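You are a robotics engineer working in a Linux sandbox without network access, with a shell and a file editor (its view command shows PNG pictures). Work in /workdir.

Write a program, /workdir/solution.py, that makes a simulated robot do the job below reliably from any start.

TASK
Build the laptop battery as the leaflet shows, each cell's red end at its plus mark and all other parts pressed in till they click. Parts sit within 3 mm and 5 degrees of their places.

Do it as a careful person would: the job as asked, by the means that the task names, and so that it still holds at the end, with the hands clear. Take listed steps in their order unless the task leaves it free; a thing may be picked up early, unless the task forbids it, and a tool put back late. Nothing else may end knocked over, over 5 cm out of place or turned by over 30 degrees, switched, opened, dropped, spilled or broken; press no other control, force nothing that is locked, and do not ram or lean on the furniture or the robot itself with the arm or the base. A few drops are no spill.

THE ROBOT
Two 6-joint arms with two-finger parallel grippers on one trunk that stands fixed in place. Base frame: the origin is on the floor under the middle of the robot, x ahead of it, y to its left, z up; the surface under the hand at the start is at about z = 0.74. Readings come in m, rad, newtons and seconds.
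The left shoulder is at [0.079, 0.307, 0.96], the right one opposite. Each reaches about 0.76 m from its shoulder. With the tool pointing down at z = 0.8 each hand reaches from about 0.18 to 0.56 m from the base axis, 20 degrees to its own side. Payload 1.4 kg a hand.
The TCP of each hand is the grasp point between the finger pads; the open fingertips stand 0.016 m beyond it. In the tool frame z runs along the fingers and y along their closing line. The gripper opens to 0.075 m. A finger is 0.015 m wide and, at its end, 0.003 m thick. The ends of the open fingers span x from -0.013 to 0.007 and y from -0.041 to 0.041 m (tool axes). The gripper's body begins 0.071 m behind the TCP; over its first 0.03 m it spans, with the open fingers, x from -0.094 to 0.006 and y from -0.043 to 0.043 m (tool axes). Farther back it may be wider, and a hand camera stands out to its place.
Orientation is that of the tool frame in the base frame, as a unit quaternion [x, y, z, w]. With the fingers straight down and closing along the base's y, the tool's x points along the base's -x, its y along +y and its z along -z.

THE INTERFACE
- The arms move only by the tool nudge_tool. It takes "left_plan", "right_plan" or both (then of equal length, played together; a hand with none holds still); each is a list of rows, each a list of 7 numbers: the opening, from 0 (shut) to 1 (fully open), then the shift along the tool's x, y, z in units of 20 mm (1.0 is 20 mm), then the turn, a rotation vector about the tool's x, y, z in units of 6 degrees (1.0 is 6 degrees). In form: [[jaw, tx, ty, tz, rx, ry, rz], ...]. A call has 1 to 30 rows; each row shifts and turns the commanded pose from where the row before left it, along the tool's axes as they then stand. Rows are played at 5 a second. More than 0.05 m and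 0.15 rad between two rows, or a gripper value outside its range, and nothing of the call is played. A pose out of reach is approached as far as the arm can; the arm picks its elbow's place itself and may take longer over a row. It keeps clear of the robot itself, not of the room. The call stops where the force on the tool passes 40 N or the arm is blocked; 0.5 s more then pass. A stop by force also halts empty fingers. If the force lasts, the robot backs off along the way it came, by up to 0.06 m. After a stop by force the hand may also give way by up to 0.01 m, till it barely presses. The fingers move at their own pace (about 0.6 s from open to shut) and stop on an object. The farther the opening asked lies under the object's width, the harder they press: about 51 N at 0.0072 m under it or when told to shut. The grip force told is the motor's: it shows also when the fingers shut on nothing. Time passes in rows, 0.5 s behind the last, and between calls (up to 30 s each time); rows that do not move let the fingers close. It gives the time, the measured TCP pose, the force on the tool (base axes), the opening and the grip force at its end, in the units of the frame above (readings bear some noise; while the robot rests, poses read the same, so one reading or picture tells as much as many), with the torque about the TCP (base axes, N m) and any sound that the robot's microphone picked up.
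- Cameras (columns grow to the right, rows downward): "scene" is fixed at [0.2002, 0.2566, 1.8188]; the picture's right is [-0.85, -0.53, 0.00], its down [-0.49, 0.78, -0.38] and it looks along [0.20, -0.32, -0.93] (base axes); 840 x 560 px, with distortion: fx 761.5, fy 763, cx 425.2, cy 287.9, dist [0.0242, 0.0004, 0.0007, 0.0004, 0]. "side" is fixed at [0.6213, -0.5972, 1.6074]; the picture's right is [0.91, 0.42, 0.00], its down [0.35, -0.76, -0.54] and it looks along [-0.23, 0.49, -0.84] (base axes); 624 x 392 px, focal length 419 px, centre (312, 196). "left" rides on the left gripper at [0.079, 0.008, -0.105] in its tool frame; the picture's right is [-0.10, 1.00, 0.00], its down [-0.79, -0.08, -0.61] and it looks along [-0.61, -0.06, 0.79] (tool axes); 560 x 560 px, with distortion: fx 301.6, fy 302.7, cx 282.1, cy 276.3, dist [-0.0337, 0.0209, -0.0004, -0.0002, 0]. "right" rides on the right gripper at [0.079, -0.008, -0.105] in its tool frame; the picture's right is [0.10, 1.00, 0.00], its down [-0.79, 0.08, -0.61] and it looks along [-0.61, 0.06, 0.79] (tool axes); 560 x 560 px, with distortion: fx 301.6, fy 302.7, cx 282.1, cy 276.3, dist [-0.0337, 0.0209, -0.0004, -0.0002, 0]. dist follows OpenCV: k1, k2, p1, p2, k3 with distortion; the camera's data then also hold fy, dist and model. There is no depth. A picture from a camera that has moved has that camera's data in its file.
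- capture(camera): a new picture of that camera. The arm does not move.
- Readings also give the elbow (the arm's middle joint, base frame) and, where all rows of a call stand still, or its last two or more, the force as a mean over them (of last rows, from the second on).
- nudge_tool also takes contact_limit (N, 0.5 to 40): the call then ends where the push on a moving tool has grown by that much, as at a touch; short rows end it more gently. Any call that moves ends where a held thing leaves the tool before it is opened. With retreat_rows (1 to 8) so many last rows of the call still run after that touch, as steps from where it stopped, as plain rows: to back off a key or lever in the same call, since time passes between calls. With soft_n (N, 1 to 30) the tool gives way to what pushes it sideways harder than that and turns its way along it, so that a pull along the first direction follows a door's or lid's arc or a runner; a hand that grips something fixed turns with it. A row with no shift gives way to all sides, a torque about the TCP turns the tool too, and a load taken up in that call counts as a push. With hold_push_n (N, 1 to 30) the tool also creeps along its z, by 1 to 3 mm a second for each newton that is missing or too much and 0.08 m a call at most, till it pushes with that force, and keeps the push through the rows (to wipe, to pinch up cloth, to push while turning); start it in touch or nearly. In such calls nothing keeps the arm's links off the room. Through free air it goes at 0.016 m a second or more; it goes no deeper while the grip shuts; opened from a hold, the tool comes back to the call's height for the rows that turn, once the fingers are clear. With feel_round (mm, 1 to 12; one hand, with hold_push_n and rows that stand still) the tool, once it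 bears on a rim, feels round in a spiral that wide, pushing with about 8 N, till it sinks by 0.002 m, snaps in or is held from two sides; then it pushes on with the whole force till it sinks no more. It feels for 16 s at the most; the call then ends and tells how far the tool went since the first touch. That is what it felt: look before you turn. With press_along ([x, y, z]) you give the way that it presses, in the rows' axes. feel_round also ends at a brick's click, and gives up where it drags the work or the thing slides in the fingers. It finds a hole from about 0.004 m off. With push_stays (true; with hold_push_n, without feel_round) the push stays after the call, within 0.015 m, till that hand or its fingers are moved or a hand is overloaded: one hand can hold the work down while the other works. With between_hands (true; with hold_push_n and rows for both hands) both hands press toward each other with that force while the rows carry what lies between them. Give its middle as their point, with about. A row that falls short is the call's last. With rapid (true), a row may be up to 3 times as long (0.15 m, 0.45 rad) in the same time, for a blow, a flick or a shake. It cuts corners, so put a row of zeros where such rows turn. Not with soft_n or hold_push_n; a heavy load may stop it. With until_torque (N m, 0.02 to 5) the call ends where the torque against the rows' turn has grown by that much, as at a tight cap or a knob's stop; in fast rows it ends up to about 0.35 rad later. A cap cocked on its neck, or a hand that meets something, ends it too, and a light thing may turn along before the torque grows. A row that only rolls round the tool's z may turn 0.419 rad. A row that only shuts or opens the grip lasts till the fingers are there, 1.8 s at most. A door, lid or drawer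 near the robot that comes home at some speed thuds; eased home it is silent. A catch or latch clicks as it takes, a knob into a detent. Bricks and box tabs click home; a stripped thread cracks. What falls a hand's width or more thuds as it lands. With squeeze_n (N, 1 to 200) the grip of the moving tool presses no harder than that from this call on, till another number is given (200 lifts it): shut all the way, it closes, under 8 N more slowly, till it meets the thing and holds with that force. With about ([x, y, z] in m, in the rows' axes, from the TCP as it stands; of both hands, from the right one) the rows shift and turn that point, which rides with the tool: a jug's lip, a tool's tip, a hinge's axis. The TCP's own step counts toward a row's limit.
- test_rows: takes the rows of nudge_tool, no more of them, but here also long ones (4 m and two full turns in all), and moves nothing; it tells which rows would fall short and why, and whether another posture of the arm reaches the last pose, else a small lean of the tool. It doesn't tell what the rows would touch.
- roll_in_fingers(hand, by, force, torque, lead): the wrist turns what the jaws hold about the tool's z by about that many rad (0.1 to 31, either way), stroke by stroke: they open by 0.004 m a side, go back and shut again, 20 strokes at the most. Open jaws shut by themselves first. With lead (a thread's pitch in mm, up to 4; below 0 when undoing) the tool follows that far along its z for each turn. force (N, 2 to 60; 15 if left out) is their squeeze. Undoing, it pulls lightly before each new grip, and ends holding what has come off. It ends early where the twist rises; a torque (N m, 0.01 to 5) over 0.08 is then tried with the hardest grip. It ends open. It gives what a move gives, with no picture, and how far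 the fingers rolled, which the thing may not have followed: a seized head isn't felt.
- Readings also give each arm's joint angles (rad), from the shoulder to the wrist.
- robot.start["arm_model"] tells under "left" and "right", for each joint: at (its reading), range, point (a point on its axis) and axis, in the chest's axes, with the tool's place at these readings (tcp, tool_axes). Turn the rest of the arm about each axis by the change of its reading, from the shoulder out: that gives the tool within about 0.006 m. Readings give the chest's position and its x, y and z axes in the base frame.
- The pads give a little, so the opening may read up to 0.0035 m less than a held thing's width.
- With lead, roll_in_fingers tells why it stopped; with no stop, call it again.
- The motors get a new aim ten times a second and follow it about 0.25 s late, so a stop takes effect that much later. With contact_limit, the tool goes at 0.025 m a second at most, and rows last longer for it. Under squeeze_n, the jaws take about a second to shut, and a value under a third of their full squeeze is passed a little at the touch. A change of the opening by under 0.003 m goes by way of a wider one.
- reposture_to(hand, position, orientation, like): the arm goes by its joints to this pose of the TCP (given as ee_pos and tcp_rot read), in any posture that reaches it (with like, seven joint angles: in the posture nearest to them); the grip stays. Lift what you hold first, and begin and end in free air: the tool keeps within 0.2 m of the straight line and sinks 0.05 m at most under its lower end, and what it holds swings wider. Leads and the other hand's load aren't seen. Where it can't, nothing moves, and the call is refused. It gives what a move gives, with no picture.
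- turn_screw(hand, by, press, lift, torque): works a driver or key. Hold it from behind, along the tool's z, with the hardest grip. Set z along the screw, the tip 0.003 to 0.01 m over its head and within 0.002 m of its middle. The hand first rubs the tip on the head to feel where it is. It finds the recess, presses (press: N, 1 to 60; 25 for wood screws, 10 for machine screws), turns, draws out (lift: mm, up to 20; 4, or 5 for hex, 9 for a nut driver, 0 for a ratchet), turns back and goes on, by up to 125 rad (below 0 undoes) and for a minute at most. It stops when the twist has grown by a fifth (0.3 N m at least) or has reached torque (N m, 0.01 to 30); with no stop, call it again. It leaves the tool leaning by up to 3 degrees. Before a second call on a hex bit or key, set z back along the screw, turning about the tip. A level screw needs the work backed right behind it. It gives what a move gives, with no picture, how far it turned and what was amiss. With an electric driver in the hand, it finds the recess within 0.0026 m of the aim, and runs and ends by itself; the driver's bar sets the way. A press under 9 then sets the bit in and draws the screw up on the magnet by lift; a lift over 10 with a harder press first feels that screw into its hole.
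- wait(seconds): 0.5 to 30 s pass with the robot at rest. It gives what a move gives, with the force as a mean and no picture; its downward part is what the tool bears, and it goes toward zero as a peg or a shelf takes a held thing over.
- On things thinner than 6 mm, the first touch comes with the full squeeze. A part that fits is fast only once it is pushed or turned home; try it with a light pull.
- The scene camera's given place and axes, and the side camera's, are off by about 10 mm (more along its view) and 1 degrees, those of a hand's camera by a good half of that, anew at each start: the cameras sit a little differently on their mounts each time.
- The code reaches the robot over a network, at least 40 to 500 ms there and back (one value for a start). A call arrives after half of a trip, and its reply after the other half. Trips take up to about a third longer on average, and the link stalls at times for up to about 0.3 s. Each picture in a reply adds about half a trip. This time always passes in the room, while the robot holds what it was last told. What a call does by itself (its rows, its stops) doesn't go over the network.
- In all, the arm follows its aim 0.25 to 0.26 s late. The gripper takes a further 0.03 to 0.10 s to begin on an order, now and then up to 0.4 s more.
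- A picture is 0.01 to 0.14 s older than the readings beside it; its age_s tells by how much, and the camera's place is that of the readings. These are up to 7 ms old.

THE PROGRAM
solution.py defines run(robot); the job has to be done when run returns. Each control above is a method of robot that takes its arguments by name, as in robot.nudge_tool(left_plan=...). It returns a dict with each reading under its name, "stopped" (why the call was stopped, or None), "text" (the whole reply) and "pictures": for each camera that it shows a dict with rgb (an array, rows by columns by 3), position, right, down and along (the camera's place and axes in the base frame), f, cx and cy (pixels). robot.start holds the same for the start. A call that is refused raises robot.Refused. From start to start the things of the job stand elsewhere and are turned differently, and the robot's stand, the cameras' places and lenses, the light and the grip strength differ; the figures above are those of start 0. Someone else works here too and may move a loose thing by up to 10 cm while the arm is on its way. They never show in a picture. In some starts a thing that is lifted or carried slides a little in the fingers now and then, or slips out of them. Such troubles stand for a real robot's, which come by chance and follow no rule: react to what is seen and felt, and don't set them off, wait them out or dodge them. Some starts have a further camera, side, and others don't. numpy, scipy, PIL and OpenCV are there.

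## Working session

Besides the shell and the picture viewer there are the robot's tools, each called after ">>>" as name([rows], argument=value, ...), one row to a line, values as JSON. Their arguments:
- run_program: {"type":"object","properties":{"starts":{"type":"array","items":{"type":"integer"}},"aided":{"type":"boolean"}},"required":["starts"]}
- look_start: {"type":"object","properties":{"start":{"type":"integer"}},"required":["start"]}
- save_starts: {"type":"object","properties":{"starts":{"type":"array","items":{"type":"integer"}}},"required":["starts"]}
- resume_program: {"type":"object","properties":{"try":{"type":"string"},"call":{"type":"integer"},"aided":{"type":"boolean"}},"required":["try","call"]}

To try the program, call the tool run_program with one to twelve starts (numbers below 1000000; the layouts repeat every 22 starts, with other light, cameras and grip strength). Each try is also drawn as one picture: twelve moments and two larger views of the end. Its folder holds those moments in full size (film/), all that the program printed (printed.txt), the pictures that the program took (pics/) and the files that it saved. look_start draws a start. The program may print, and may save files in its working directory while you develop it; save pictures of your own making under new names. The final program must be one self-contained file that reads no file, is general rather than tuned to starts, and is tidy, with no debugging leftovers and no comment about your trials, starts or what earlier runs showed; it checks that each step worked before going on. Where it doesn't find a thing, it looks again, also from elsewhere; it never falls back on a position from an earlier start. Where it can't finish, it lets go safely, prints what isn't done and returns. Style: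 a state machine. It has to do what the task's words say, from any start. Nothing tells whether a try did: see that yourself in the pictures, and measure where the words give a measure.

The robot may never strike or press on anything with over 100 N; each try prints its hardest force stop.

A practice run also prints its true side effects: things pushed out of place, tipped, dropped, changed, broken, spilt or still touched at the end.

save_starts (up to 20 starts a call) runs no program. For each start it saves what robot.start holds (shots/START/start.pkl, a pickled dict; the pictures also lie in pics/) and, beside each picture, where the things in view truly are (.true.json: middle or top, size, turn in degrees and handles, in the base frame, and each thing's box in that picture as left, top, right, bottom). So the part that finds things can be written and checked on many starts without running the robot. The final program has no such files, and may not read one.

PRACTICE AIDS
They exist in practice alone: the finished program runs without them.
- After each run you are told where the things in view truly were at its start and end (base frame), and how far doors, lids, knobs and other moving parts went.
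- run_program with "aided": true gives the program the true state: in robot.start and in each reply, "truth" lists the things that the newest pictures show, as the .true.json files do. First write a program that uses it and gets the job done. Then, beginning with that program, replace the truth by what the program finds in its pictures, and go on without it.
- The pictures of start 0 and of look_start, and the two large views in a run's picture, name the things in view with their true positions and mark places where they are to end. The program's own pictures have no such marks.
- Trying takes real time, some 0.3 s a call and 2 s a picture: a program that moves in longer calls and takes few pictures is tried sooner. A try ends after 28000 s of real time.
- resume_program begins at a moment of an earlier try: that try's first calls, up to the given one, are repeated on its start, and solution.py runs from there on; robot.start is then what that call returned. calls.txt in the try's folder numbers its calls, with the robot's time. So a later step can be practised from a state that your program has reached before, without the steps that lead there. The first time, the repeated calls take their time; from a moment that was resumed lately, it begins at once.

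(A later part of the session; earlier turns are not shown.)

>>> run_program(starts=[0,3], aided=true)

```text
start 0: the program ran to its end; ended at 716 s after 487 calls; force stops 0; side effects: none; picture: runs/023_start0/film.png
truly, at the start (base frame, m): green cell middle [0.304, 0.064, 0.749], turned 171.0 degrees; green cell middle [0.314, -0.044, 0.749], turned -85.0 degrees; green cell middle [0.434, 0.125, 0.753], turned -90.0 degrees; green cell middle [0.476, 0.125, 0.753], turned -90.0 degrees; green cell middle [0.518, 0.125, 0.753], turned -90.0 degrees; green cell middle [0.683, 0.191, 0.749], turned 89.0 degrees; orange contact plate middle [0.373, -0.202, 0.749], turned 42.0 degrees; orange contact plate middle [0.392, -0.037, 0.749], turned 162.0 degrees; orange contact plate middle [0.542, -0.192, 0.749], turned 68.0 degrees; orange contact plate middle [0.317, -0.175, 0.749], turned 106.0 degrees; green protection board middle [0.506, -0.289, 0.748], turned 63.0 degrees; white connector block middle [0.528, -0.008, 0.749], turned -97.0 degrees; blue charge gauge middle [0.392, -0.277, 0.748], turned -4.0 degrees; yellow heat sensor middle [0.507, 0.188, 0.748], turned -55.0 degrees; black battery lid middle [0.594, -0.05, 0.749], turned -87.0 degrees; red locking tab middle [0.287, -0.219, 0.748], turned 129.0 degrees
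truly, at the end (base frame, m): green cell middle [0.304, 0.064, 0.749], turned 171.0 degrees; green cell middle [0.314, -0.044, 0.749], turned -85.0 degrees; green cell middle [0.434, 0.125, 0.753], turned -90.0 degrees; green cell middle [0.476, 0.125, 0.753], turned -90.0 degrees; green cell middle [0.518, 0.125, 0.753], turned -90.0 degrees; green cell middle [0.683, 0.191, 0.749], turned 89.0 degrees; orange contact plate middle [0.454, -0.064, 0.758], turned -91.0 degrees; orange contact plate middle [0.454, -0.135, 0.758], turned 90.0 degrees; orange contact plate middle [0.454, 0.008, 0.758], turned 89.0 degrees; orange contact plate middle [0.454, -0.207, 0.758], turned 90.0 degrees; green protection board middle [0.481, -0.036, 0.757], turned -90.0 degrees; white connector block middle [0.481, -0.104, 0.761], turned -90.0 degrees; blue charge gauge middle [0.481, -0.152, 0.758], turned 90.0 degrees; yellow heat sensor middle [0.481, -0.19, 0.758], turned -90.0 degrees; black battery lid middle [0.594, -0.05, 0.749], turned -87.0 degrees; red locking tab middle [0.287, -0.219, 0.748], turned 129.0 degrees
No click was heard from the connector block, though it lies at its depth.
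Traceback (most recent call last):
  File "<string>", line 51, in run
  File "/workdir/prog.py", line 1729, in run
    say("STATE", state.__name__, job=self)
    ~~~^^^^^^^^^^^^^^^^^^^^^^^^^^^^^^^^^^^
  File "<string>", line 40, in say
prog.GiveUp: dev stop

fitted 8 calls 487 real 734

start 3: the program ran to its end; ended at 967 s after 541 calls; force stops 0; side effects: none; picture: runs/023_start3/film.png
truly, at the start (base frame, m): green cell middle [0.245, 0.287, 0.749], turned 41.0 degrees; green cell middle [0.32, 0.327, 0.751], turned 88.0 degrees; green cell middle [0.384, 0.275, 0.753], turned -90.0 degrees; green cell middle [0.426, 0.275, 0.753], turned -90.0 degrees; green cell middle [0.468, 0.275, 0.753], turned -90.0 degrees; green cell middle [0.579, 0.242, 0.749], turned 26.0 degrees; orange contact plate middle [0.461, 0.011, 0.749], turned 159.0 degrees; orange contact plate middle [0.345, 0.029, 0.749], turned 161.0 degrees; orange contact plate middle [0.614, 0.145, 0.749], turned 138.0 degrees; orange contact plate middle [0.426, -0.139, 0.749], turned -21.0 degrees; green protection board middle [0.367, -0.209, 0.748], turned 10.0 degrees; white connector block middle [0.31, -0.016, 0.749], turned 101.0 degrees; blue charge gauge middle [0.257, -0.23, 0.748], turned 24.0 degrees; yellow heat sensor middle [0.325, 0.168, 0.748], turned 85.0 degrees; black battery lid middle [0.53, 0.071, 0.749], turned -86.0 degrees; red locking tab middle [0.25, -0.05, 0.748], turned -7.0 degrees
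truly, at the end (base frame, m): green cell middle [0.245, 0.287, 0.749], turned 41.0 degrees; green cell middle [0.32, 0.327, 0.751], turned 88.0 degrees; green cell middle [0.384, 0.275, 0.753], turned -90.0 degrees; green cell middle [0.426, 0.275, 0.753], turned -90.0 degrees; green cell middle [0.468, 0.275, 0.753], turned -90.0 degrees; green cell middle [0.579, 0.242, 0.749], turned 26.0 degrees; orange contact plate middle [0.405, 0.085, 0.758], turned 91.0 degrees; orange contact plate middle [0.404, -0.058, 0.758], turned -89.0 degrees; orange contact plate middle [0.405, 0.157, 0.758], turned -90.0 degrees; orange contact plate middle [0.405, 0.014, 0.758], turned -91.0 degrees; green protection board middle [0.431, 0.114, 0.757], turned 90.0 degrees; white connector block middle [0.31, -0.016, 0.749], turned 101.0 degrees; blue charge gauge middle [0.257, -0.23, 0.748], turned 24.0 degrees; yellow heat sensor middle [0.325, 0.168, 0.748], turned 85.0 degrees; black battery lid middle [0.53, 0.071, 0.749], turned -86.0 degrees; red locking tab middle [0.25, -0.05, 0.748], turned -7.0 degrees
Traceback (most recent call last):
  File "<string>", line 51, in run
  File "/workdir/prog.py", line 1729, in run
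    say("STATE", state.__name__, job=self)
    ~~~^^^^^^^^^^^^^^^^^^^^^^^^^^^^^^^^^^^
  File "<string>", line 40, in say
prog.GiveUp: dev stop

fitted 5 calls 541 real 904
```

```bash
cd /workdir; wc -l runs/023*/log.txt; grep -v "found\|^  look" runs/023_start0/log.txt | cut -c1-170 | head -150
```

```text
  377 runs/023_start0/log.txt
  501 runs/023_start3/log.txt
  878 total
STATE survey call 0 real0 cpu1 0 contact plate
  tray right 0.96 [0.456 -0.099 0.751] -0.0173
  tray left 0.786 [0.473 -0.101 0.749] 0.0214
  views
STATE choose call 80 real185 cpu60 0 contact plate
  pick right 0 direct [0.317 -0.170 0.749] yaw 15 tilt 0 toolyaw 15 open 17.0 w 5.0 along -0
STATE approach call 80 real186 cpu61 0 contact plate
  locate 0.942 [0.260 -1.149 0.163 -0.212 -0.139 -0.409]
STATE grip call 83 real201 cpu62 0 contact plate
  locate 0.798 [0.104 0.137 -0.373 0.263 -0.303 0.043]
  locate 0.421 [0.813 0.129 -0.878 0.353 0.569 0.137]
  gripped 0.0036 [0.907 -0.885 -0.153 0.003 0.128 0.242]
  hold 1 [0.640 0.085 -0.942 0.027 -0.339 0.242] 0.0036
STATE carry call 90 real212 cpu63 0 contact plate
  hold 0.938 [-0.675 -0.074 0.759 0.015 -0.045 0.097] 0.0036
  hold 0.963 [-0.401 0.001 0.754 0.007 -0.077 0.096] 0.0036
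  settled [-0.3 -0.1 10.8 0.0 -0.0 0.1] F [-0.7 -1.5 1.2]
  landed [-0.4 -0.1 4.5 0.0 -0.0 0.1] F [0.700 0.200 0.400]
  down [0.1 -0.1 2.2 0.0 -0.1 0.1] F [-1.200 0.400 0.300]
  opened
STATE check call 99 real228 cpu64 0 contact plate
  inspect 0.635 [-0.4 -0.3 1.5 0.1 -0.2 -0.4]
STATE press call 100 real230 cpu64 0 contact plate
  tap 5 [-0.078 -0.266 -0.916] HEARD snap
  tap 10 [-0.029 -0.403 -0.871]
  tap 14 [-0.0 -0.5 -1.7]
  tap 4 [0.053 -0.227 -0.763]
  tap 0 [-0.170 -0.046 -0.691]
STATE tick_off call 111 real245 cpu64 0 contact plate
STATE choose call 111 real245 cpu64 1 contact plate
  pick right 0 direct [0.394 -0.036 0.749] yaw 71 tilt 0 toolyaw 71 open 17.0 w 5.0 along 0
STATE approach call 111 real246 cpu65 1 contact plate
  locate 0.873 [0.554 0.349 0.052 0.125 -0.324 -0.117]
STATE grip call 113 real252 cpu66 1 contact plate
  locate 0.695 [0.153 -0.365 -0.595 0.232 -0.390 -0.211]
  locate 0.254 [0.692 -0.116 -1.010 0.689 0.530 -0.131]
  gripped 0.0034 [-0.118 1.134 -0.208 0.080 0.034 0.032]
  hold 1 [0.704 0.057 -0.584 0.052 -0.423 0.191] 0.0034
STATE carry call 121 real263 cpu67 1 contact plate
  hold 0.988 [-0.787 -0.182 1.127 -0.007 -0.191 0.109] 0.0034
  hold 1 [-0.331 0.045 0.807 0.015 -0.201 0.061] 0.0034
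  settled [-0.7 -0.1 9.7 -0.1 0.3 -0.1] F [0.700 0.800 0.600]
  landed [-1.3 -0.4 3.4 -0.1 0.1 -0.1] F [0.100 -0.600 0.500]
  down [-0.6 -0.2 2.0 -0.0 0.0 -0.1] F [0.8 -0.2 2.3]
  opened
STATE check call 133 real281 cpu68 1 contact plate
  inspect 0.673 [-0.9 0.1 2.2 0.3 0.0 0.1]
STATE press call 134 real284 cpu69 1 contact plate
  tap 5 [0.449 -0.164 -0.855] HEARD snap
  tap 10 [0.4 -0.3 -1.4]
  tap 14 [0.5 -0.4 -1.9]
  tap 4 [0.926 0.184 -0.500]
  tap 0 [0.759 0.436 -0.485]
STATE tick_off call 143 real294 cpu69 1 contact plate
STATE choose call 143 real294 cpu69 2 contact plate
  pick right 2.56e-07 direct [0.373 -0.198 0.749] yaw 131 tilt 0 toolyaw -229 open 17.0 w 5.0 along 0
STATE approach call 143 real295 cpu70 2 contact plate
  locate 0.889 [-0.168 0.777 0.559 0.133 -0.135 0.342]
STATE grip call 145 real299 cpu70 2 contact plate
  locate 0.805 [-0.381 -0.002 -0.063 0.281 -0.498 -0.105]
  locate 0.42 [0.258 -0.136 -0.222 0.286 0.162 -0.111]
  gripped 0.0036 [0.060 -1.112 -0.155 0.691 0.426 -0.245]
  hold 1 [0.034 0.084 -0.362 0.039 -0.343 0.179] 0.0036
STATE carry call 154 real312 cpu71 2 contact plate
  hold 0.976 [-0.802 -0.185 1.063 -0.005 -0.135 0.208] 0.0036
  hold 1 [-0.405 0.079 0.888 -0.001 -0.193 0.197] 0.0036
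  settled [0.1 -0.1 12.8 -0.0 -0.2 0.1] F [2.5 1.6 -0.8]
  landed [-1.1 -0.1 5.5 0.1 -0.2 0.0] F [0.500 0.400 0.800]
  rub [0.011 0.600 0.000] [-0.9 0.3 1.2 -0.1 0.1 -0.2] F [-0.4 0.0 1.5]
  down [0.5 0.3 2.3 -0.1 -0.2 -0.1] F [3.7 1.4 0.2]
  opened
STATE check call 167 real334 cpu72 2 contact plate
  inspect 0.666 [-0.5 -0.1 1.9 0.3 0.0 -0.3]
STATE press call 168 real335 cpu73 2 contact plate
  tap 5 [-1.1 -1.0 -1.3] HEARD snap
  tap 10 [-1.3 -1.4 -2.3]
  tap 14 [-1.3 -1.4 -2.5]
  tap 4 [-1.6 -0.9 -1.1]
  tap 0 [-1.8 -0.8 -1.1]
STATE tick_off call 179 real345 cpu73 2 contact plate
STATE choose call 179 real345 cpu73 3 contact plate
  pick right 3.3 direct [0.541 -0.192 0.749] yaw 157 tilt 6 toolyaw -23 open 17.0 w 5.0 along 0
STATE approach call 179 real345 cpu73 3 contact plate
  locate 0.92 [0.261 0.217 -0.413 -0.700 0.291 0.148]
STATE grip call 181 real348 cpu74 3 contact plate
  locate 0.842 [-0.997 -0.316 -0.950 -0.826 0.400 0.068]
  locate 0.637 [-0.887 -0.214 -0.919 -0.948 -0.621 0.254]
  gripped 0.0034 [0.409 -0.076 0.134 0.108 0.173 -0.062]
  hold 1 [-0.983 -0.008 -0.586 -0.039 0.405 0.140] 0.0034
STATE carry call 190 real360 cpu75 3 contact plate
  hold 0.84 [0.592 0.129 0.616 0.028 0.144 0.181] 0.0034
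  hold 0.975 [0.582 0.056 0.869 -0.008 0.155 -0.012] 0.0034
  settled [-2.1 -0.9 12.3 -0.2 0.2 -0.1] F [-2.2 -0.8 -0.2]
  landed [-1.6 -0.3 7.6 -0.3 0.5 -0.1] F [1.5 1.4 5.3]
  rub [-0.011 -0.600 0.000] [-2.1 -0.4 8.7 -0.2 0.5 0.1] F [-0.9 -1.8 3.0]
  rub [-0.018 -1.000 0.000] [-1.8 -0.0 8.5 -0.1 0.4 0.1] F [-0.3 -1.2 3.4]
  rub [-0.0 -1.4 0.0] [-0.9 0.6 8.3 -0.2 0.5 0.0] F [3.0 2.6 2.9]
  rub [-0.0 -1.8 0.0] [-1.0 4.6 8.7 0.3 0.2 0.1] F [-2.6 -0.9 3.0]
  rub [-1.4 0.0 0.0] [0.5 2.1 8.7 -0.0 -0.0 -0.2] F [1.8 0.0 2.5]
  rub [-1.8 0.0 0.0] [3.4 0.6 4.1 0.3 -0.2 0.1] F [-0.8 -1.8 0.3]
  down [0.7 -0.2 1.6 0.2 -0.1 0.1] F [-2.1 -0.8 1.1]
  opened
STATE check call 210 real388 cpu76 3 contact plate
  inspect 0.667 [-1.2 0.0 2.1 0.5 -0.2 -0.6]
STATE press call 211 real390 cpu77 3 contact plate
  tap 5 [-1.7 -3.2 -1.3] HEARD snap
  tap 10 [-1.9 -3.3 -2.1]
  tap 14 [-1.6 -2.9 -2.9]
  tap 4 [-1.5 -1.9 -0.6]
  tap 0 [-1.5 -1.9 -0.6]
STATE tick_off call 222 real400 cpu77 3 contact plate
STATE choose call 222 real400 cpu77 4 protection board
  pick right 0 direct [0.503 -0.287 0.748] yaw 62 tilt 0 toolyaw 62 open 19.0 w 7.0 along -0
STATE approach call 222 real400 cpu77 4 protection board
  locate 0.861 [0.068 -0.060 0.171 0.191 0.094 -0.037]
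STATE grip call 224 real404 cpu78 4 protection board
  locate 0.597 [-0.068 -0.101 0.363 -0.252 0.196 0.012]
  locate 0.454 [-0.6 -0.3 0.9 -2.5 0.3 -0.2]
  gripped 0.006 [-0.2 1.4 0.6 -0.3 0.1 0.1]
  hold 0.922 [0.642 -0.068 0.851 -0.019 0.087 0.269] 0.006
STATE carry call 234 real416 cpu79 4 protection board
  hold 0.627 [-0.8 -0.4 1.2 -0.0 0.6 0.2] 0.006
  hold 0.681 [-1.5 -0.0 1.8 -0.0 1.2 -0.1] 0.006
STATE set_down call 240 real425 cpu80 4 protection board
  hold 0.856 [1.6 0.3 -1.9 -0.0 -0.9 -0.2] 0.006
  stood [0.6 1.1 1.6 0.2 0.1 0.1] F [1.1 -0.2 3.5]
  opened
STATE choose call 249 real441 cpu81 4 protection board
  pick right 0 direct [0.536 -0.181 0.748] yaw -90 tilt 0 toolyaw -90 open 19.0 w 7.0 along 0
STATE approach call 249 real442 cpu81 4 protection board
  locate 0.747 [1.2 -0.9 0.8 -0.6 0.2 0.2]
STATE grip call 251 real444 cpu82 4 protection board
  locate 0.572 [-0.398 -0.015 0.325 -0.043 0.294 0.160]
  locate 0.357 [-0.705 -0.028 0.584 0.170 0.332 0.145]
  gripped 0.006 [0.731 0.548 -0.003 0.014 0.034 -0.116]
  hold 0.815 [-1.4 -0.1 1.9 -0.1 0.5 0.1] 0.006
STATE carry call 262 real457 cpu83 4 protection board
  hold 0.609 [-0.767 -0.500 1.085 -0.056 0.564 0.444] 0.006
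  hold 0.617 [-1.1 -0.0 1.3 -0.1 1.2 -0.4] 0.006
STATE set_down call 269 real470 cpu84 4 protection board
  hold 0.878 [1.3 0.4 -1.5 -0.0 -0.9 -0.1] 0.006
  stood [0.1 0.3 1.7 0.1 -0.1 0.0] F [-0.6 -1.4 2.0]
  opened
STATE choose call 278 real486 cpu85 4 protection board
  pick right 0 direct [0.535 -0.180 0.748] yaw -90 tilt 0 toolyaw 90 open 19.0 w 7.0 along 0
STATE approach call 278 real486 cpu86 4 protection board
  locate 0.756 [1.121 -0.309 0.049 -0.038 0.100 0.318]
STATE grip call 281 real491 cpu87 4 protection board
  locate 0.623 [0.4 0.2 0.6 1.6 -0.3 -0.3]
  locate 0.399 [0.462 0.184 0.608 1.001 -0.158 -0.211]
```

```bash
cd /workdir; grep -v "found\|^  look" runs/023_start0/log.txt | cut -c1-130 | sed -n 151,330p | grep -v "opened\|STATE choose\|STATE approach\|STATE grip"
```

```text
  gripped 0.006 [-1.2 -1.8 0.2 0.2 -0.1 -0.1]
  hold 0.904 [-0.7 -0.0 1.3 0.0 -0.0 0.3] 0.006
STATE carry call 292 real503 cpu88 4 protection board
  hold 0.61 [0.757 0.419 1.050 0.083 -0.562 -0.080] 0.006
  hold 0.735 [-0.133 -0.065 -0.109 0.075 0.104 -0.282] 0.006
  settled [0.6 0.5 10.6 -0.3 0.1 0.1] F [1.6 0.2 -1.1]
  landed [-0.3 0.9 2.0 0.4 -0.2 0.1] F [3.0 2.2 3.4]
  down [-0.4 0.1 1.8 0.4 -0.2 0.2] F [2.6 1.7 3.4]
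STATE check call 306 real521 cpu89 4 protection board
  inspect 0.608 [-1.4 -0.7 3.6 -3.6 1.8 0.2]
STATE press call 307 real522 cpu89 4 protection board
  tap 5 [-0.8 0.5 -1.3] HEARD snap
  tap 10 [-1.7 -0.2 -3.5]
  tap 14 [-1.4 0.0 -3.5]
  tap 4 [-0.3 0.3 -1.4]
  tap 0 [-0.521 -0.043 -0.271]
STATE tick_off call 317 real532 cpu90 4 protection board
  pick right 9.9 direct [0.530 -0.009 0.749] yaw 81 tilt 18 toolyaw 81 open 19.0 w 7.0 along -0
  locate 0.797 [-2.1 -0.4 2.6 -1.4 0.7 0.5]
  locate 0.808 [-3.2 -0.4 4.1 -0.7 1.4 0.1]
  locate 0.522 [-0.8 0.1 1.4 0.2 1.0 0.9]
  gripped 0.006 [-1.2 -0.1 -1.9 -0.0 -0.2 0.0]
  hold 0.66 [-1.0 -0.3 1.9 0.1 0.4 -0.4] 0.0057
STATE carry call 329 real548 cpu92 5 connector block
  hold 0.64 [-0.464 -0.325 0.332 -0.142 0.105 0.401] 0.0057
  hold 0.763 [-0.676 0.150 0.404 0.087 -0.077 -0.266] 0.0057
  settled [-0.5 0.4 11.4 0.1 -0.1 0.0] F [-1.4 -1.1 -0.1]
  landed [-0.6 -0.1 10.0 0.1 -0.0 -0.2] F [1.2 0.5 6.1]
  rub [-0.600 0.005 0.000] [-0.7 0.2 10.1 0.0 -0.0 -0.1] F [2.1 0.4 3.3]
  rub [-1.000 0.008 0.000] [-0.6 1.4 9.3 -0.1 0.1 -0.0] F [0.1 0.0 2.0]
  rub [-1.4 0.0 0.0] [-0.5 2.3 9.7 -0.2 -0.0 -0.1] F [2.7 0.5 2.0]
  rub [-1.8 0.0 0.0] [-0.6 3.2 9.1 -0.1 0.0 0.1] F [1.2 0.2 4.5]
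  rub [0.0 1.4 0.0] [1.0 1.9 10.1 -0.0 -0.1 0.2] F [-2.9 -2.1 2.9]
  rub [0.0 1.8 0.0] [2.0 1.4 10.1 -0.1 -0.2 0.1] F [-1.1 -2.2 3.1]
  rub [0.0 2.2 0.0] [7.5 1.8 10.2 -0.2 -0.3 0.4] F [-0.1 0.2 2.9]
  rub [1.8 -0.0 -0.0] [5.4 1.0 9.5 -0.4 -0.4 0.2] F [0.7 2.4 3.9]
  rub [2.2 -0.0 -0.0] [1.7 -2.4 8.0 -0.6 -0.4 0.2] F [0.6 0.1 2.9]
  down [0.7 -0.8 7.9 -0.4 -0.5 -0.2] F [0.1 -0.1 3.7]
STATE check call 352 real578 cpu94 5 connector block
  inspect 0.305 [-1.2 -0.4 3.1 0.0 1.9 -0.3]
STATE press call 353 real580 cpu94 5 connector block
  tap 5 [0.1 -0.2 1.3]
  tap 10 [-0.482 -0.657 -0.202]
  tap 14 [-1.3 -1.0 -0.9]
  tap 4 [-0.417 -0.570 0.193]
  tap 0 [0.077 -0.261 1.062]
  inspect 0.369 [-2.9 -0.7 5.6 -0.8 0.2 0.0]
  tap 8 [-2.1 -1.1 -1.0]
  tap 16 [-3.0 -1.8 -2.7]
  tap 4 [-1.6 -1.0 -0.6]
  tap 0 [-0.513 -0.640 0.790]
  inspect 0.365 [-1.9 -0.8 4.1 -0.7 1.3 -0.5]
  tap 8 [-0.1 1.1 2.5]
  tap 16 [-0.753 0.147 0.346]
  tap 4 [0.6 0.7 2.9]
  tap 0 [1.0 0.6 3.4]
  inspect 0.368 [-2.6 -0.7 4.9 -0.9 0.6 -0.4]
  tap 12 [0.854 -1.064 -0.050]
  tap 24 [-1.9 -2.5 -3.5]
  tap 4 [0.6 -0.6 1.4]
  tap 0 [0.9 -0.6 1.6]
  inspect 0.348 [-1.1 -0.5 2.8 -0.7 -0.5 -0.4]
STATE tick_off call 395 real622 cpu97 5 connector block
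  pick right 0 direct [0.391 -0.274 0.748] yaw -5 tilt 0 toolyaw -5 open 19.0 w 7.0 along 0
  locate 0.801 [-0.4 -0.6 1.5 0.4 -0.4 0.1]
  locate 0.619 [-0.7 -0.4 1.3 -0.9 0.1 -0.9]
  locate 0.434 [-0.9 -0.2 1.4 -0.9 0.3 -0.8]
  gripped 0.006 [-0.496 0.418 0.291 -0.108 -0.180 -0.219]
  hold 0.81 [-0.856 -0.143 0.926 -0.023 0.024 0.025] 0.006
STATE carry call 404 real634 cpu99 6 charge gauge
  hold 0.651 [-1.0 -0.0 1.3 -0.0 0.2 -0.1] 0.006
  hold 0.613 [-0.179 -0.299 0.264 -0.009 0.101 0.031] 0.006
  settled [0.2 -0.3 9.6 -0.1 0.0 0.0] F [0.400 0.200 -1.000]
  landed [0.3 -0.7 4.4 -0.2 -0.1 -0.0] F [0.1 -0.3 1.5]
  down [0.3 -1.1 3.5 -0.4 -0.1 0.0] F [-2.1 -0.8 0.9]
STATE check call 417 real651 cpu100 6 charge gauge
  inspect 0.671 [-0.4 0.2 2.4 0.5 -0.5 0.3]
STATE press call 418 real652 cpu100 6 charge gauge
  tap 5 [-0.820 0.374 -0.680] HEARD snap
  tap 10 [-1.0 0.6 -1.6]
  tap 14 [-1.1 0.6 -1.5]
  tap 4 [-0.513 0.222 -0.296]
  tap 0 [-1.039 -0.307 0.114]
STATE tick_off call 428 real662 cpu100 6 charge gauge
  pick left 30 STAGED [0.512 0.186 0.748] yaw 124 tilt 0 toolyaw -56 open 19.0 w 7.0 along -0
  locate 0.743 [0.9 -1.1 1.2 -1.0 0.4 1.6]
  locate 0.578 [0.8 0.2 1.3 -1.1 1.0 -0.2]
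  locate 0.48 [0.4 0.2 1.0 -0.6 -0.2 -1.3]
  gripped 0.006 [0.065 -0.234 1.065 -0.115 0.055 -0.018]
  hold 0.8 [0.127 0.051 1.127 -0.000 -0.247 -0.011] 0.006
STATE set_down call 441 real677 cpu102 7 heat sensor
  hold 0.8 [-0.109 -0.047 0.051 -0.000 -0.121 -0.018] 0.006
  stood [-0.140 -0.750 -0.180 -0.280 0.090 -0.040] F [-0.1 1.5 4.1]
  pick right 2.56e-07 direct [0.377 -0.059 0.748] yaw 59 tilt 0 toolyaw 59 open 19.0 w 7.0 along 0
  locate 0.823 [1.0 0.7 1.5 -0.8 -0.4 -0.2]
  locate 0.64 [-0.456 -0.020 0.885 -0.988 -0.559 -0.873]
  locate 0.509 [-1.1 -0.1 1.6 -0.5 -0.6 0.3]
  gripped 0.006 [-0.501 0.134 -1.070 0.202 0.050 0.083]
  hold 0.932 [0.187 -0.035 0.719 -0.004 0.102 -0.001] 0.006
STATE carry call 461 real705 cpu105 7 heat sensor
  hold 0.933 [-0.778 0.038 0.961 -0.003 0.143 -0.032] 0.006
  hold 0.933 [-0.409 -0.264 0.592 -0.011 0.025 0.018] 0.006
  settled [0.4 -0.1 10.8 -0.2 0.3 -0.1] F [-0.700 -0.300 -0.100]
  landed [0.9 -0.2 9.5 -0.3 0.3 0.0] F [1.2 1.3 6.3]
  rub [-0.600 0.008 0.000] [0.7 1.3 6.2 -0.0 -0.2 -0.1] F [1.9 1.0 1.1]
  down [-0.4 -0.2 2.5 -0.2 -0.1 0.0] F [-1.8 -0.5 1.8]
STATE check call 476 real723 cpu106 7 heat sensor
  inspect 0.545 [-0.1 0.1 2.1 -0.4 -0.7 -1.4]
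STATE press call 477 real724 cpu107 7 heat sensor
  tap 5 [0.429 0.668 -0.590] HEARD snap
  tap 10 [0.273 0.920 -1.070]
  tap 14 [0.1 1.1 -1.3]
  tap 4 [0.650 0.779 -0.334]
  tap 0 [0.720 0.416 -0.143]
STATE tick_off call 487 real734 cpu107 7 heat sensor
Traceback (most recent call last):
  File "<string>", line 51, in run
  File "/workdir/prog.py", line 1729, in run
    say("STATE", state.__name__, job=self)
    ~~~^^^^^^^^^^^^^^^^^^^^^^^^^^^^^^^^^^^
  File "<string>", line 40, in say
prog.GiveUp: dev stop
```

```bash
cd /workdir; grep "hold \|pick\|STATE set_down\|STATE tick\|JOLT\|search" runs/023_start3/log.txt | cut -c1-120 | head -90
```

```text
  pick left 2.56e-07 direct [0.333 0.028 0.749] yaw 70 tilt 0 toolyaw -110 open 17.0 w 5.0 along -0
  hold 0.653 [-0.506 0.072 -0.757 0.041 0.458 -0.224] 0.0034
  hold 0.677 [0.401 -0.137 0.160 0.016 0.171 -0.324] 0.0034
  hold 0.677 [0.333 0.123 0.767 0.021 0.093 -0.316] 0.0034
STATE tick_off call 126 real268 cpu63 0 contact plate
  pick right 0 direct [0.411 -0.142 0.749] yaw 68 tilt 0 toolyaw 68 open 17.0 w 5.0 along -0
STATE search call 136 real285 cpu65 1 contact plate
  pick right 0 direct [0.412 -0.142 0.749] yaw 69 tilt 0 toolyaw 69 open 17.0 w 5.0 along 0
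STATE search call 149 real312 cpu69 1 contact plate
  pick right 3.62e-07 direct [0.411 -0.141 0.749] yaw 69 tilt 0 toolyaw 69 open 17.0 w 5.0 along -0
STATE search call 160 real335 cpu73 1 contact plate
  pick right 0 direct [0.412 -0.142 0.749] yaw 69 tilt 0 toolyaw 69 open 17.0 w 5.0 along -0
STATE search call 171 real356 cpu78 1 contact plate
  pick right 0 direct [0.411 -0.141 0.749] yaw 69 tilt 0 toolyaw 69 open 17.0 w 5.0 along -0
STATE search call 182 real380 cpu81 1 contact plate
  pick right 0 direct [0.412 -0.142 0.749] yaw 69 tilt 0 toolyaw 69 open 17.0 w 5.0 along -0
STATE search call 193 real400 cpu85 1 contact plate
  pick right 2.56e-07 direct [0.411 -0.142 0.749] yaw 69 tilt 0 toolyaw 69 open 17.0 w 5.0 along -0
STATE search call 205 real421 cpu89 1 contact plate
  pick right 2.56e-07 direct [0.412 -0.142 0.749] yaw 69 tilt 0 toolyaw 69 open 17.0 w 5.0 along -0
STATE search call 218 real444 cpu93 1 contact plate
  pick right 0 direct [0.411 -0.141 0.749] yaw 68 tilt 0 toolyaw 68 open 17.0 w 5.0 along -0
STATE search call 230 real466 cpu97 1 contact plate
  pick right 0 direct [0.412 -0.142 0.749] yaw 69 tilt 0 toolyaw 69 open 17.0 w 5.0 along 0
STATE search call 242 real487 cpu101 1 contact plate
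  pick right 0 direct [0.412 -0.142 0.749] yaw 69 tilt 0 toolyaw 69 open 17.0 w 5.0 along -0
  hold 0.832 [1.5 0.2 -0.9 0.1 -0.4 0.4] 0.0034
  hold 0.842 [-0.588 -0.155 0.532 -0.008 -0.173 0.156] 0.0034
  hold 0.884 [-0.335 -0.035 0.866 0.010 -0.140 0.146] 0.0034
STATE tick_off call 284 real539 cpu107 1 contact plate
  pick left 9.12 direct [0.448 0.007 0.749] yaw 68 tilt 5 toolyaw 68 open 17.0 w 5.0 along 0
STATE search call 295 real556 cpu109 2 contact plate
  pick left 9.12 direct [0.448 0.006 0.749] yaw 68 tilt 5 toolyaw 68 open 17.0 w 5.0 along 0
  hold 0.788 [0.034 0.037 0.279 -0.033 -0.303 -0.553] 0.0034
  hold 0.796 [-0.485 -0.077 0.715 -0.026 -0.195 -0.220] 0.0034
  hold 0.908 [-0.424 -0.014 0.859 -0.023 -0.216 -0.198] 0.0034
STATE tick_off call 341 real619 cpu116 2 contact plate
  pick left 26.3 direct [0.603 0.138 0.749] yaw 47 tilt 24 toolyaw -130 open 19.2 w 5.0 along -0
  hold 0.436 [-0.575 0.379 -0.503 0.045 -0.020 -0.044] 0.0034
  hold 0.804 [0.329 -0.415 -0.278 0.150 0.147 -0.254] 0.0034
  hold 0.614 [2.4 -0.1 0.9 0.1 0.1 -0.1] 0.0034
STATE set_down call 357 real643 cpu118 3 contact plate
  hold 0.588 [-2.3 0.1 -0.2 0.0 0.1 0.0] 0.0034
  pick left 0 direct [0.312 0.088 0.749] yaw 119 tilt 0 toolyaw -61 open 17.0 w 5.0 along -0
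  hold 0.809 [-0.272 0.120 -0.888 0.066 0.310 -0.244] 0.0034
  hold 0.764 [0.832 -0.228 0.772 -0.016 0.014 -0.036] 0.0034
  hold 0.775 [0.220 0.177 0.584 0.021 0.062 -0.122] 0.0034
STATE tick_off call 393 real687 cpu123 3 contact plate
  pick right 13.2 direct [0.350 -0.210 0.748] yaw 9 tilt 24 toolyaw 9 open 19.0 w 7.0 along 0
  hold 0.494 [0.6 -0.0 1.5 -0.1 0.2 0.3] 0.0057
  hold 0.563 [-0.9 -1.7 0.8 -0.3 -0.5 0.4] 0.0057
  hold 0.593 [-0.338 0.755 0.302 0.403 0.104 -0.883] 0.0057
STATE tick_off call 434 real736 cpu128 4 protection board
  pick left 0 direct [0.298 -0.017 0.749] yaw 99 tilt 0 toolyaw -81 open 19.0 w 7.0 along -0
STATE search call 442 real749 cpu130 5 connector block
  pick left 0 direct [0.298 -0.017 0.749] yaw 100 tilt 0 toolyaw -80 open 19.0 w 7.0 along -0
STATE search call 453 real768 cpu135 5 connector block
  pick left 4.44e-07 direct [0.298 -0.017 0.749] yaw 100 tilt 0 toolyaw -80 open 19.0 w 7.0 along -0
STATE search call 464 real785 cpu139 5 connector block
  pick left 0 direct [0.298 -0.017 0.749] yaw 99 tilt 0 toolyaw -81 open 19.0 w 7.0 along 0
STATE search call 477 real803 cpu144 5 connector block
  pick left 0 direct [0.298 -0.017 0.749] yaw 99 tilt 0 toolyaw -81 open 19.0 w 7.0 along -0
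STATE search call 489 real820 cpu149 5 connector block
  pick left 0 direct [0.298 -0.017 0.749] yaw 100 tilt 0 toolyaw -80 open 19.0 w 7.0 along -0
STATE search call 502 real837 cpu154 5 connector block
  pick left 0 direct [0.298 -0.017 0.749] yaw 100 tilt 0 toolyaw -80 open 19.0 w 7.0 along 0
STATE search call 513 real853 cpu159 5 connector block
  pick left 0 direct [0.298 -0.017 0.749] yaw 100 tilt 0 toolyaw -80 open 19.0 w 7.0 along -0
STATE search call 524 real873 cpu164 5 connector block
  pick left 2.56e-07 direct [0.298 -0.017 0.749] yaw 100 tilt 0 toolyaw -80 open 19.0 w 7.0 along -0
STATE search call 535 real891 cpu168 5 connector block
  pick left 2.56e-07 direct [0.298 -0.017 0.749] yaw 99 tilt 0 toolyaw -81 open 19.0 w 7.0 along -0
```

```bash
cd /workdir; ls runs/023_start0/o | tr '\n' ' '; cat > ov.py <<'EOF'
import sys,cv2,glob,numpy as np
run=sys.argv[1]; nums=sys.argv[2:]; ims=[]; S=int(__import__('os').environ.get('S',440))
for n in nums:
    f=glob.glob('/workdir/runs/%s*/o/%04d.jpg'%(run,int(n)))[0]; im=cv2.imread(f); 
    c=__import__('os').environ.get('C')
    if c: x0,y0,w=map(int,c.split(',')); im=im[y0:y0+w,x0:x0+w]
    im=cv2.resize(im,(S,S),interpolation=cv2.INTER_AREA); cv2.putText(im,n,(5,18),0,0.6,(0,255,255),2); ims.append(im)
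cols=min(len(ims),1330//S)
while len(ims)%cols: ims.append(ims[0]*0)
cv2.imwrite('/workdir/v/a.png',np.vstack([np.hstack(ims[i:i+cols]) for i in range(0,len(ims),cols)]))
EOF
```

```text
0083.jpg 0085.jpg 0087.jpg 0090.jpg 0092.jpg 0094.jpg 0100.jpg 0113.jpg 0115.jpg 0118.jpg 0121.jpg 0123.jpg 0125.jpg 0134.jpg 0145.jpg 0147.jpg 0150.jpg 0154.jpg 0156.jpg 0158.jpg 0168.jpg 0181.jpg 0183.jpg 0186.jpg 0190.jpg 0194.jpg 0196.jpg 0211.jpg 0224.jpg 0226.jpg 0229.jpg 0234.jpg 0238.jpg 0240.jpg 0245.jpg 0251.jpg 0253.jpg 0257.jpg 0262.jpg 0267.jpg 0269.jpg 0274.jpg 0281.jpg 0283.jpg 0287.jpg 0292.jpg 0296.jpg 0298.jpg 0307.jpg 0319.jpg 0321.jpg 0324.jpg 0329.jpg 0333.jpg 0335.jpg 0353.jpg 0364.jpg 0373.jpg 0384.jpg 0395.jpg 0397.jpg 0399.jpg 0401.jpg 0404.jpg 0408.jpg 0410.jpg 0418.jpg 0432.jpg 0434.jpg 0437.jpg 0441.jpg 0445.jpg 0452.jpg 0454.jpg 0457.jpg 0461.jpg 0465.jpg 0467.jpg 0477.jpg 
```

```bash
cd /workdir; C=150,150,500 python ov.py 023_start0 118 321 324 329 335 353 240 269 395
```

```text
(no output)
```

View /workdir/v/a.png

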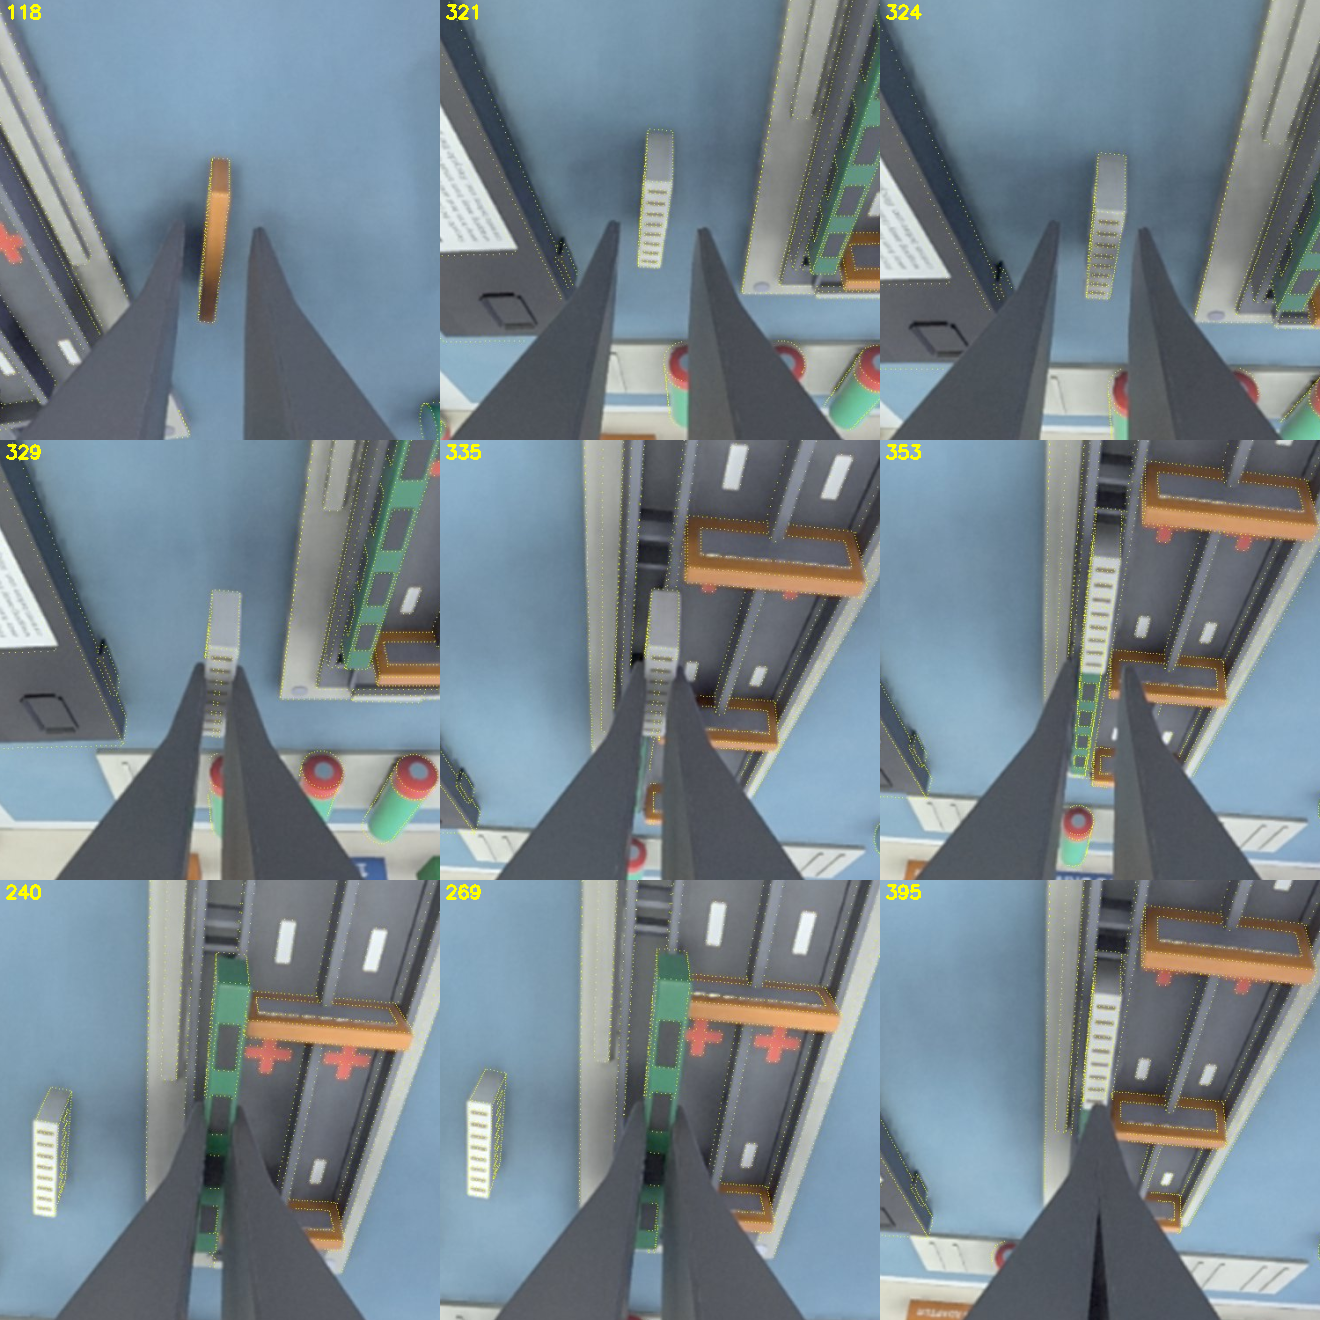

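```bash
cd /workdir; grep "locate\|settled\|landed\|rub\|down \[\|inspect\|HEARD" runs/023_start3/log.txt | cut -c1-100 | awk 'NR<22 || (NR>46 && NR<100)'
```

```text
  locate 0.847 [-1.3 -0.8 0.1 1.0 0.6 -1.0]
  locate 0.716 [0.1 0.1 0.1 1.6 0.8 -0.1]
  locate 0.252 [-0.5 -0.1 -1.2 1.2 -0.5 0.2]
  settled [-0.7 0.6 12.0 0.2 0.2 -0.0] F [-0.400 0.000 -0.700]
  landed [0.590 -0.020 0.990 -0.090 -0.100 -0.070] F [-1.3 1.7 1.2]
  down [0.450 0.350 1.150 0.010 -0.000 -0.030] F [2.2 -2.4 -0.1]
  inspect 0.628 [-0.7 0.5 1.6 -1.1 -0.0 0.5]
  tap 5 [-1.9 1.8 -1.5] HEARD snap
  locate 0.912 [0.157 0.213 -0.087 0.784 -0.162 0.487]
  locate 0.698 [-0.074 -0.157 -0.735 0.619 -0.038 -0.283]
  locate 0.21 [1.0 0.2 -1.6 0.0 0.7 -0.4]
  locate 0.889 [0.4 1.2 -0.1 1.1 -0.2 0.3]
  locate 0.515 [0.288 0.045 -0.790 0.460 -0.090 -0.447]
  locate 0.235 [0.535 -0.023 -1.096 0.232 0.377 -0.149]
  locate 0.866 [-0.260 -0.096 -0.001 0.900 -0.331 -0.017]
  locate 0.592 [0.010 0.044 -0.766 0.435 -0.146 -0.017]
  locate 0.18 [1.0 -0.2 -1.4 0.1 0.5 -0.2]
  locate 0.89 [0.1 1.1 0.1 1.2 -0.2 0.5]
  locate 0.577 [0.180 0.220 -0.761 0.285 -0.044 -0.568]
  locate 0.165 [0.9 -0.1 -1.4 -0.6 0.7 -0.9]
  locate 0.892 [-0.204 -0.024 -0.023 1.018 -0.276 0.300]
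  locate 0.857 [-0.488 0.128 0.686 -0.614 -0.374 0.650]
  locate 0.712 [-0.184 -0.056 0.367 0.779 -0.393 0.227]
  locate 0.222 [0.195 -0.148 -0.412 0.456 0.933 -0.482]
  locate 0.805 [-0.251 0.313 1.064 0.466 -0.474 0.266]
  locate 0.603 [-0.596 0.162 0.773 0.936 -0.186 -0.203]
  locate 0.255 [-0.189 -0.017 -0.614 0.048 0.766 -0.187]
  settled [0.4 -0.1 10.4 0.0 0.1 -0.1] F [-0.900 -0.300 -0.300]
  landed [1.2 -0.6 8.5 -0.1 -0.1 0.1] F [0.8 -1.0 5.2]
  rub [0.012 0.600 0.000] [1.2 -0.2 8.2 -0.1 -0.3 -0.1] F [3.1 -0.5 4.0]
  rub [0.019 1.000 0.000] [0.4 0.8 7.6 -0.0 -0.1 -0.0] F [-0.2 -0.9 4.7]
  rub [0.0 1.4 0.0] [-0.3 2.2 8.0 0.0 -0.1 -0.1] F [2.2 -1.8 0.7]
  rub [0.0 1.8 0.0] [-0.8 2.6 6.9 -0.0 0.1 -0.1] F [-0.700 -1.000 0.400]
  rub [-1.4 0.0 -0.0] [-2.4 0.8 7.2 -0.0 0.2 0.3] F [2.1 -0.6 -0.8]
  rub [-1.8 0.0 -0.0] [-3.2 0.6 4.1 -0.0 -0.1 0.1] F [3.5 -1.6 -0.9]
  down [-0.2 -0.6 1.4 0.1 0.0 0.0] F [-1.6 1.2 2.3]
  inspect 0.595 [-0.6 -0.0 2.1 -0.8 -0.2 0.6]
  tap 5 [-0.532 0.372 -0.660] HEARD snap
  locate 0.868 [-0.678 0.541 0.517 0.299 0.053 -0.124]
  locate 0.74 [0.967 -0.217 0.447 -0.240 -0.336 -0.107]
  locate 0.486 [0.038 -0.125 -0.374 0.008 0.609 0.016]
  locate 0.908 [0.4 -0.1 0.4 1.2 0.4 -0.1]
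  locate 0.726 [-0.270 0.080 -0.825 0.907 0.050 0.361]
  locate 0.258 [-0.555 -0.271 -0.793 -0.546 -0.763 0.921]
  settled [0.2 -0.4 11.8 -0.1 -0.0 -0.0] F [-0.200 0.300 0.400]
  landed [0.3 -0.6 1.8 -0.2 -0.2 0.1] F [-1.000 -0.300 0.100]
  down [-0.5 -0.0 1.8 -0.1 -0.0 0.1] F [1.000 0.000 -0.400]
  inspect 0.563 [-0.1 -0.0 1.4 -1.5 -0.4 0.7]
  tap 5 [-0.914 0.502 -0.681] HEARD snap
  locate 0.765 [1.8 0.7 -0.4 3.6 -0.4 0.1]
  locate 0.681 [-0.1 0.1 0.2 3.9 -0.2 0.2]
  locate 0.634 [-0.2 0.8 0.2 6.4 -0.1 0.2]
  settled [0.4 -0.0 10.8 -0.1 -0.1 0.1] F [0.800 0.300 0.400]
  landed [0.8 -0.4 9.5 -0.2 -0.2 -0.0] F [-0.7 -0.4 3.6]
  rub [-0.600 0.009 0.000] [0.7 -0.2 9.4 -0.2 -0.2 -0.0] F [-1.8 -2.0 2.9]
  rub [-1.000 0.016 0.000] [0.7 0.5 9.3 -0.1 -0.1 0.0] F [-1.1 -1.7 3.0]
  rub [-1.4 0.0 0.0] [0.4 1.0 9.5 -0.1 -0.2 0.0] F [3.3 2.0 2.8]
  rub [-1.8 0.0 0.0] [1.0 2.6 8.9 -0.0 -0.1 0.1] F [0.0 -1.4 2.8]
  rub [-0.0 -1.4 -0.0] [-0.5 0.8 8.4 -0.2 0.1 0.0] F [-3.3 -0.1 2.5]
  rub [-0.0 -1.8 -0.0] [-3.7 -1.1 8.5 0.2 0.1 -0.3] F [-1.7 -0.2 4.1]
  rub [1.4 -0.0 -0.0] [-2.2 -4.3 2.4 0.0 0.4 -0.2] F [-3.3 -3.6 0.2]
  down [0.2 -0.8 1.8 0.1 -0.0 -0.1] F [2.4 2.7 0.3]
  inspect 0.576 [-0.023 -0.076 -0.354 -0.314 -0.126 -0.142]
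  tap 5 [-0.289 -0.928 -1.096] HEARD snap
  locate 0.48 [1.2 0.3 2.2 0.7 -0.3 0.8]
  locate 0.404 [0.8 -0.1 2.7 -0.6 -0.5 0.6]
  locate 0.124 [-1.7 0.3 -0.8 0.5 -0.1 2.0]
  locate 0.513 [1.2 -0.0 2.6 0.2 -0.6 -0.4]
  locate 0.357 [0.9 -0.1 2.9 0.1 -0.7 1.0]
  locate 0.0981 [-2.4 0.6 -1.6 0.7 -0.4 1.9]
  locate 0.514 [1.5 0.0 3.1 0.2 -0.7 -0.4]
  locate 0.407 [0.3 -0.2 2.5 -0.8 -0.5 1.0]
  locate 0.111 [-3.2 0.8 -2.4 0.6 0.3 2.3]
  locate 0.59 [1.0 -0.1 2.5 0.2 -0.8 0.3]
```

```bash
cd /workdir; grep "look" runs/023_start0/log.txt | cut -c1-140 | sed -n '1,24p'; ls runs/023_start3/o | tr '\n' ' '
```

```text
  look 0.774 0.917 [0.200 -0.085 -0.035] pic83 ([0.317, -0.175, 0.749], 106.0, 0)
  look 0.749 0.91 [0.224 -0.067 -0.038] pic85 ([0.317, -0.175, 0.749], 106.0, 0)
  look 0.905 0.902 [0.229 -0.060 -0.039] pic87 ([0.317, -0.175, 0.749], 106.0, 0)
  look 0.86 0.876 [0.267 -0.052 -0.036] pic90 ([0.317, -0.177, 0.777], 105.0, 0)
  look 0.699 0.897 [0.261 -0.055 -0.036] pic92 ([0.453, -0.208, 0.788], 90.0, 0)
  look 0.756 0.802 [0.265 -0.052 -0.033] pic94 ([0.454, -0.208, 0.774], 90.0, 1)
  look 0.686 0.841 [0.083 0.166 0.039] pic100 ([0.455, -0.208, 0.759], 90.0, 0)
  look 0.748 0.98 [0.061 0.276 -0.108] pic113 ([0.392, -0.037, 0.749], 162.0, 0)
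  look 0.823 0.997 [0.144 0.248 -0.135] pic115 ([0.392, -0.037, 0.749], 162.0, 0)
  look 0.821 0.979 [0.103 0.225 -0.140] pic118 ([0.392, -0.037, 0.749], 162.0, 0)
  look 0.802 0.909 [0.154 0.295 -0.123] pic121 ([0.391, -0.037, 0.777], 162.0, 1)
  look 0.717 0.899 [0.202 0.251 -0.089] pic123 ([0.453, -0.135, 0.786], 90.0, 1)
  look 0.724 0.835 [0.248 0.229 -0.065] pic125 ([0.455, -0.136, 0.772], 90.0, 1)
  look 0.695 0.923 [-0.168 0.907 -0.151] pic134 ([0.454, -0.135, 0.759], 90.0, 0)
  look 0.769 0.953 [-0.660 0.484 -0.143] pic145 ([0.373, -0.202, 0.749], 42.0, 0)
  look 0.793 0.983 [-0.539 0.463 -0.130] pic147 ([0.373, -0.202, 0.749], 42.0, 0)
  look 0.608 0.975 [-0.836 0.379 0.052] pic150 ([0.373, -0.202, 0.749], 42.0, 0)
  look 0.823 0.981 [-0.768 0.419 0.011] pic154 ([0.371, -0.203, 0.78], 42.0, 0)
  look 0.738 0.973 [-0.632 0.480 -0.028] pic156 ([0.452, -0.062, 0.788], -90.0, 0)
  look 0.703 0.963 [-0.516 0.517 -0.054] pic158 ([0.454, -0.066, 0.774], -90.0, 0)
  look 0.723 0.981 [-0.437 0.910 -0.044] pic168 ([0.455, -0.064, 0.759], -91.0, 0)
  look 0.781 0.975 [-0.604 0.228 -0.015] pic181 ([0.542, -0.192, 0.749], 68.0, 0)
  look 0.796 0.847 [-0.594 0.452 -0.015] pic183 ([0.542, -0.192, 0.749], 68.0, 0)
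  look 0.768 0.825 [-0.562 0.519 -0.022] pic186 ([0.542, -0.192, 0.749], 68.0, 0)
0094.jpg 0096.jpg 0099.jpg 0102.jpg 0104.jpg 0106.jpg 0115.jpg 0130.jpg 0132.jpg 0135.jpg 0142.jpg 0144.jpg 0148.jpg 0155.jpg 0157.jpg 0159.jpg 0166.jpg 0168.jpg 0170.jpg 0177.jpg 0179.jpg 0181.jpg 0188.jpg 0190.jpg 0192.jpg 0199.jpg 0201.jpg 0204.jpg 0211.jpg 0213.jpg 0217.jpg 0224.jpg 0226.jpg 0229.jpg 0236.jpg 0238.jpg 0241.jpg 0248.jpg 0250.jpg 0254.jpg 0259.jpg 0263.jpg 0265.jpg 0274.jpg 0288.jpg 0290.jpg 0294.jpg 0302.jpg 0304.jpg 0308.jpg 0312.jpg 0316.jpg 0318.jpg 0330.jpg 0343.jpg 0345.jpg 0347.jpg 0351.jpg 0355.jpg 0357.jpg 0359.jpg 0365.jpg 0367.jpg 0369.jpg 0372.jpg 0374.jpg 0376.jpg 0382.jpg 0396.jpg 0398.jpg 0400.jpg 0403.jpg 0407.jpg 0409.jpg 0423.jpg 0437.jpg 0439.jpg 0441.jpg 0448.jpg 0450.jpg 0452.jpg 0459.jpg 0461.jpg 0463.jpg 0470.jpg 0472.jpg 0476.jpg 0483.jpg 0485.jpg 0488.jpg 0495.jpg 0497.jpg 0501.jpg 0508.jpg 0510.jpg 0512.jpg 0519.jpg 0521.jpg 0523.jpg 0530.jpg 0532.jpg 0534.jpg 0541.jpg 
```

```bash
cd /workdir; C=150,150,500 python ov.py 023_start3 396 400 403 409 437 441 135 357 359
```

```text
(no output)
```

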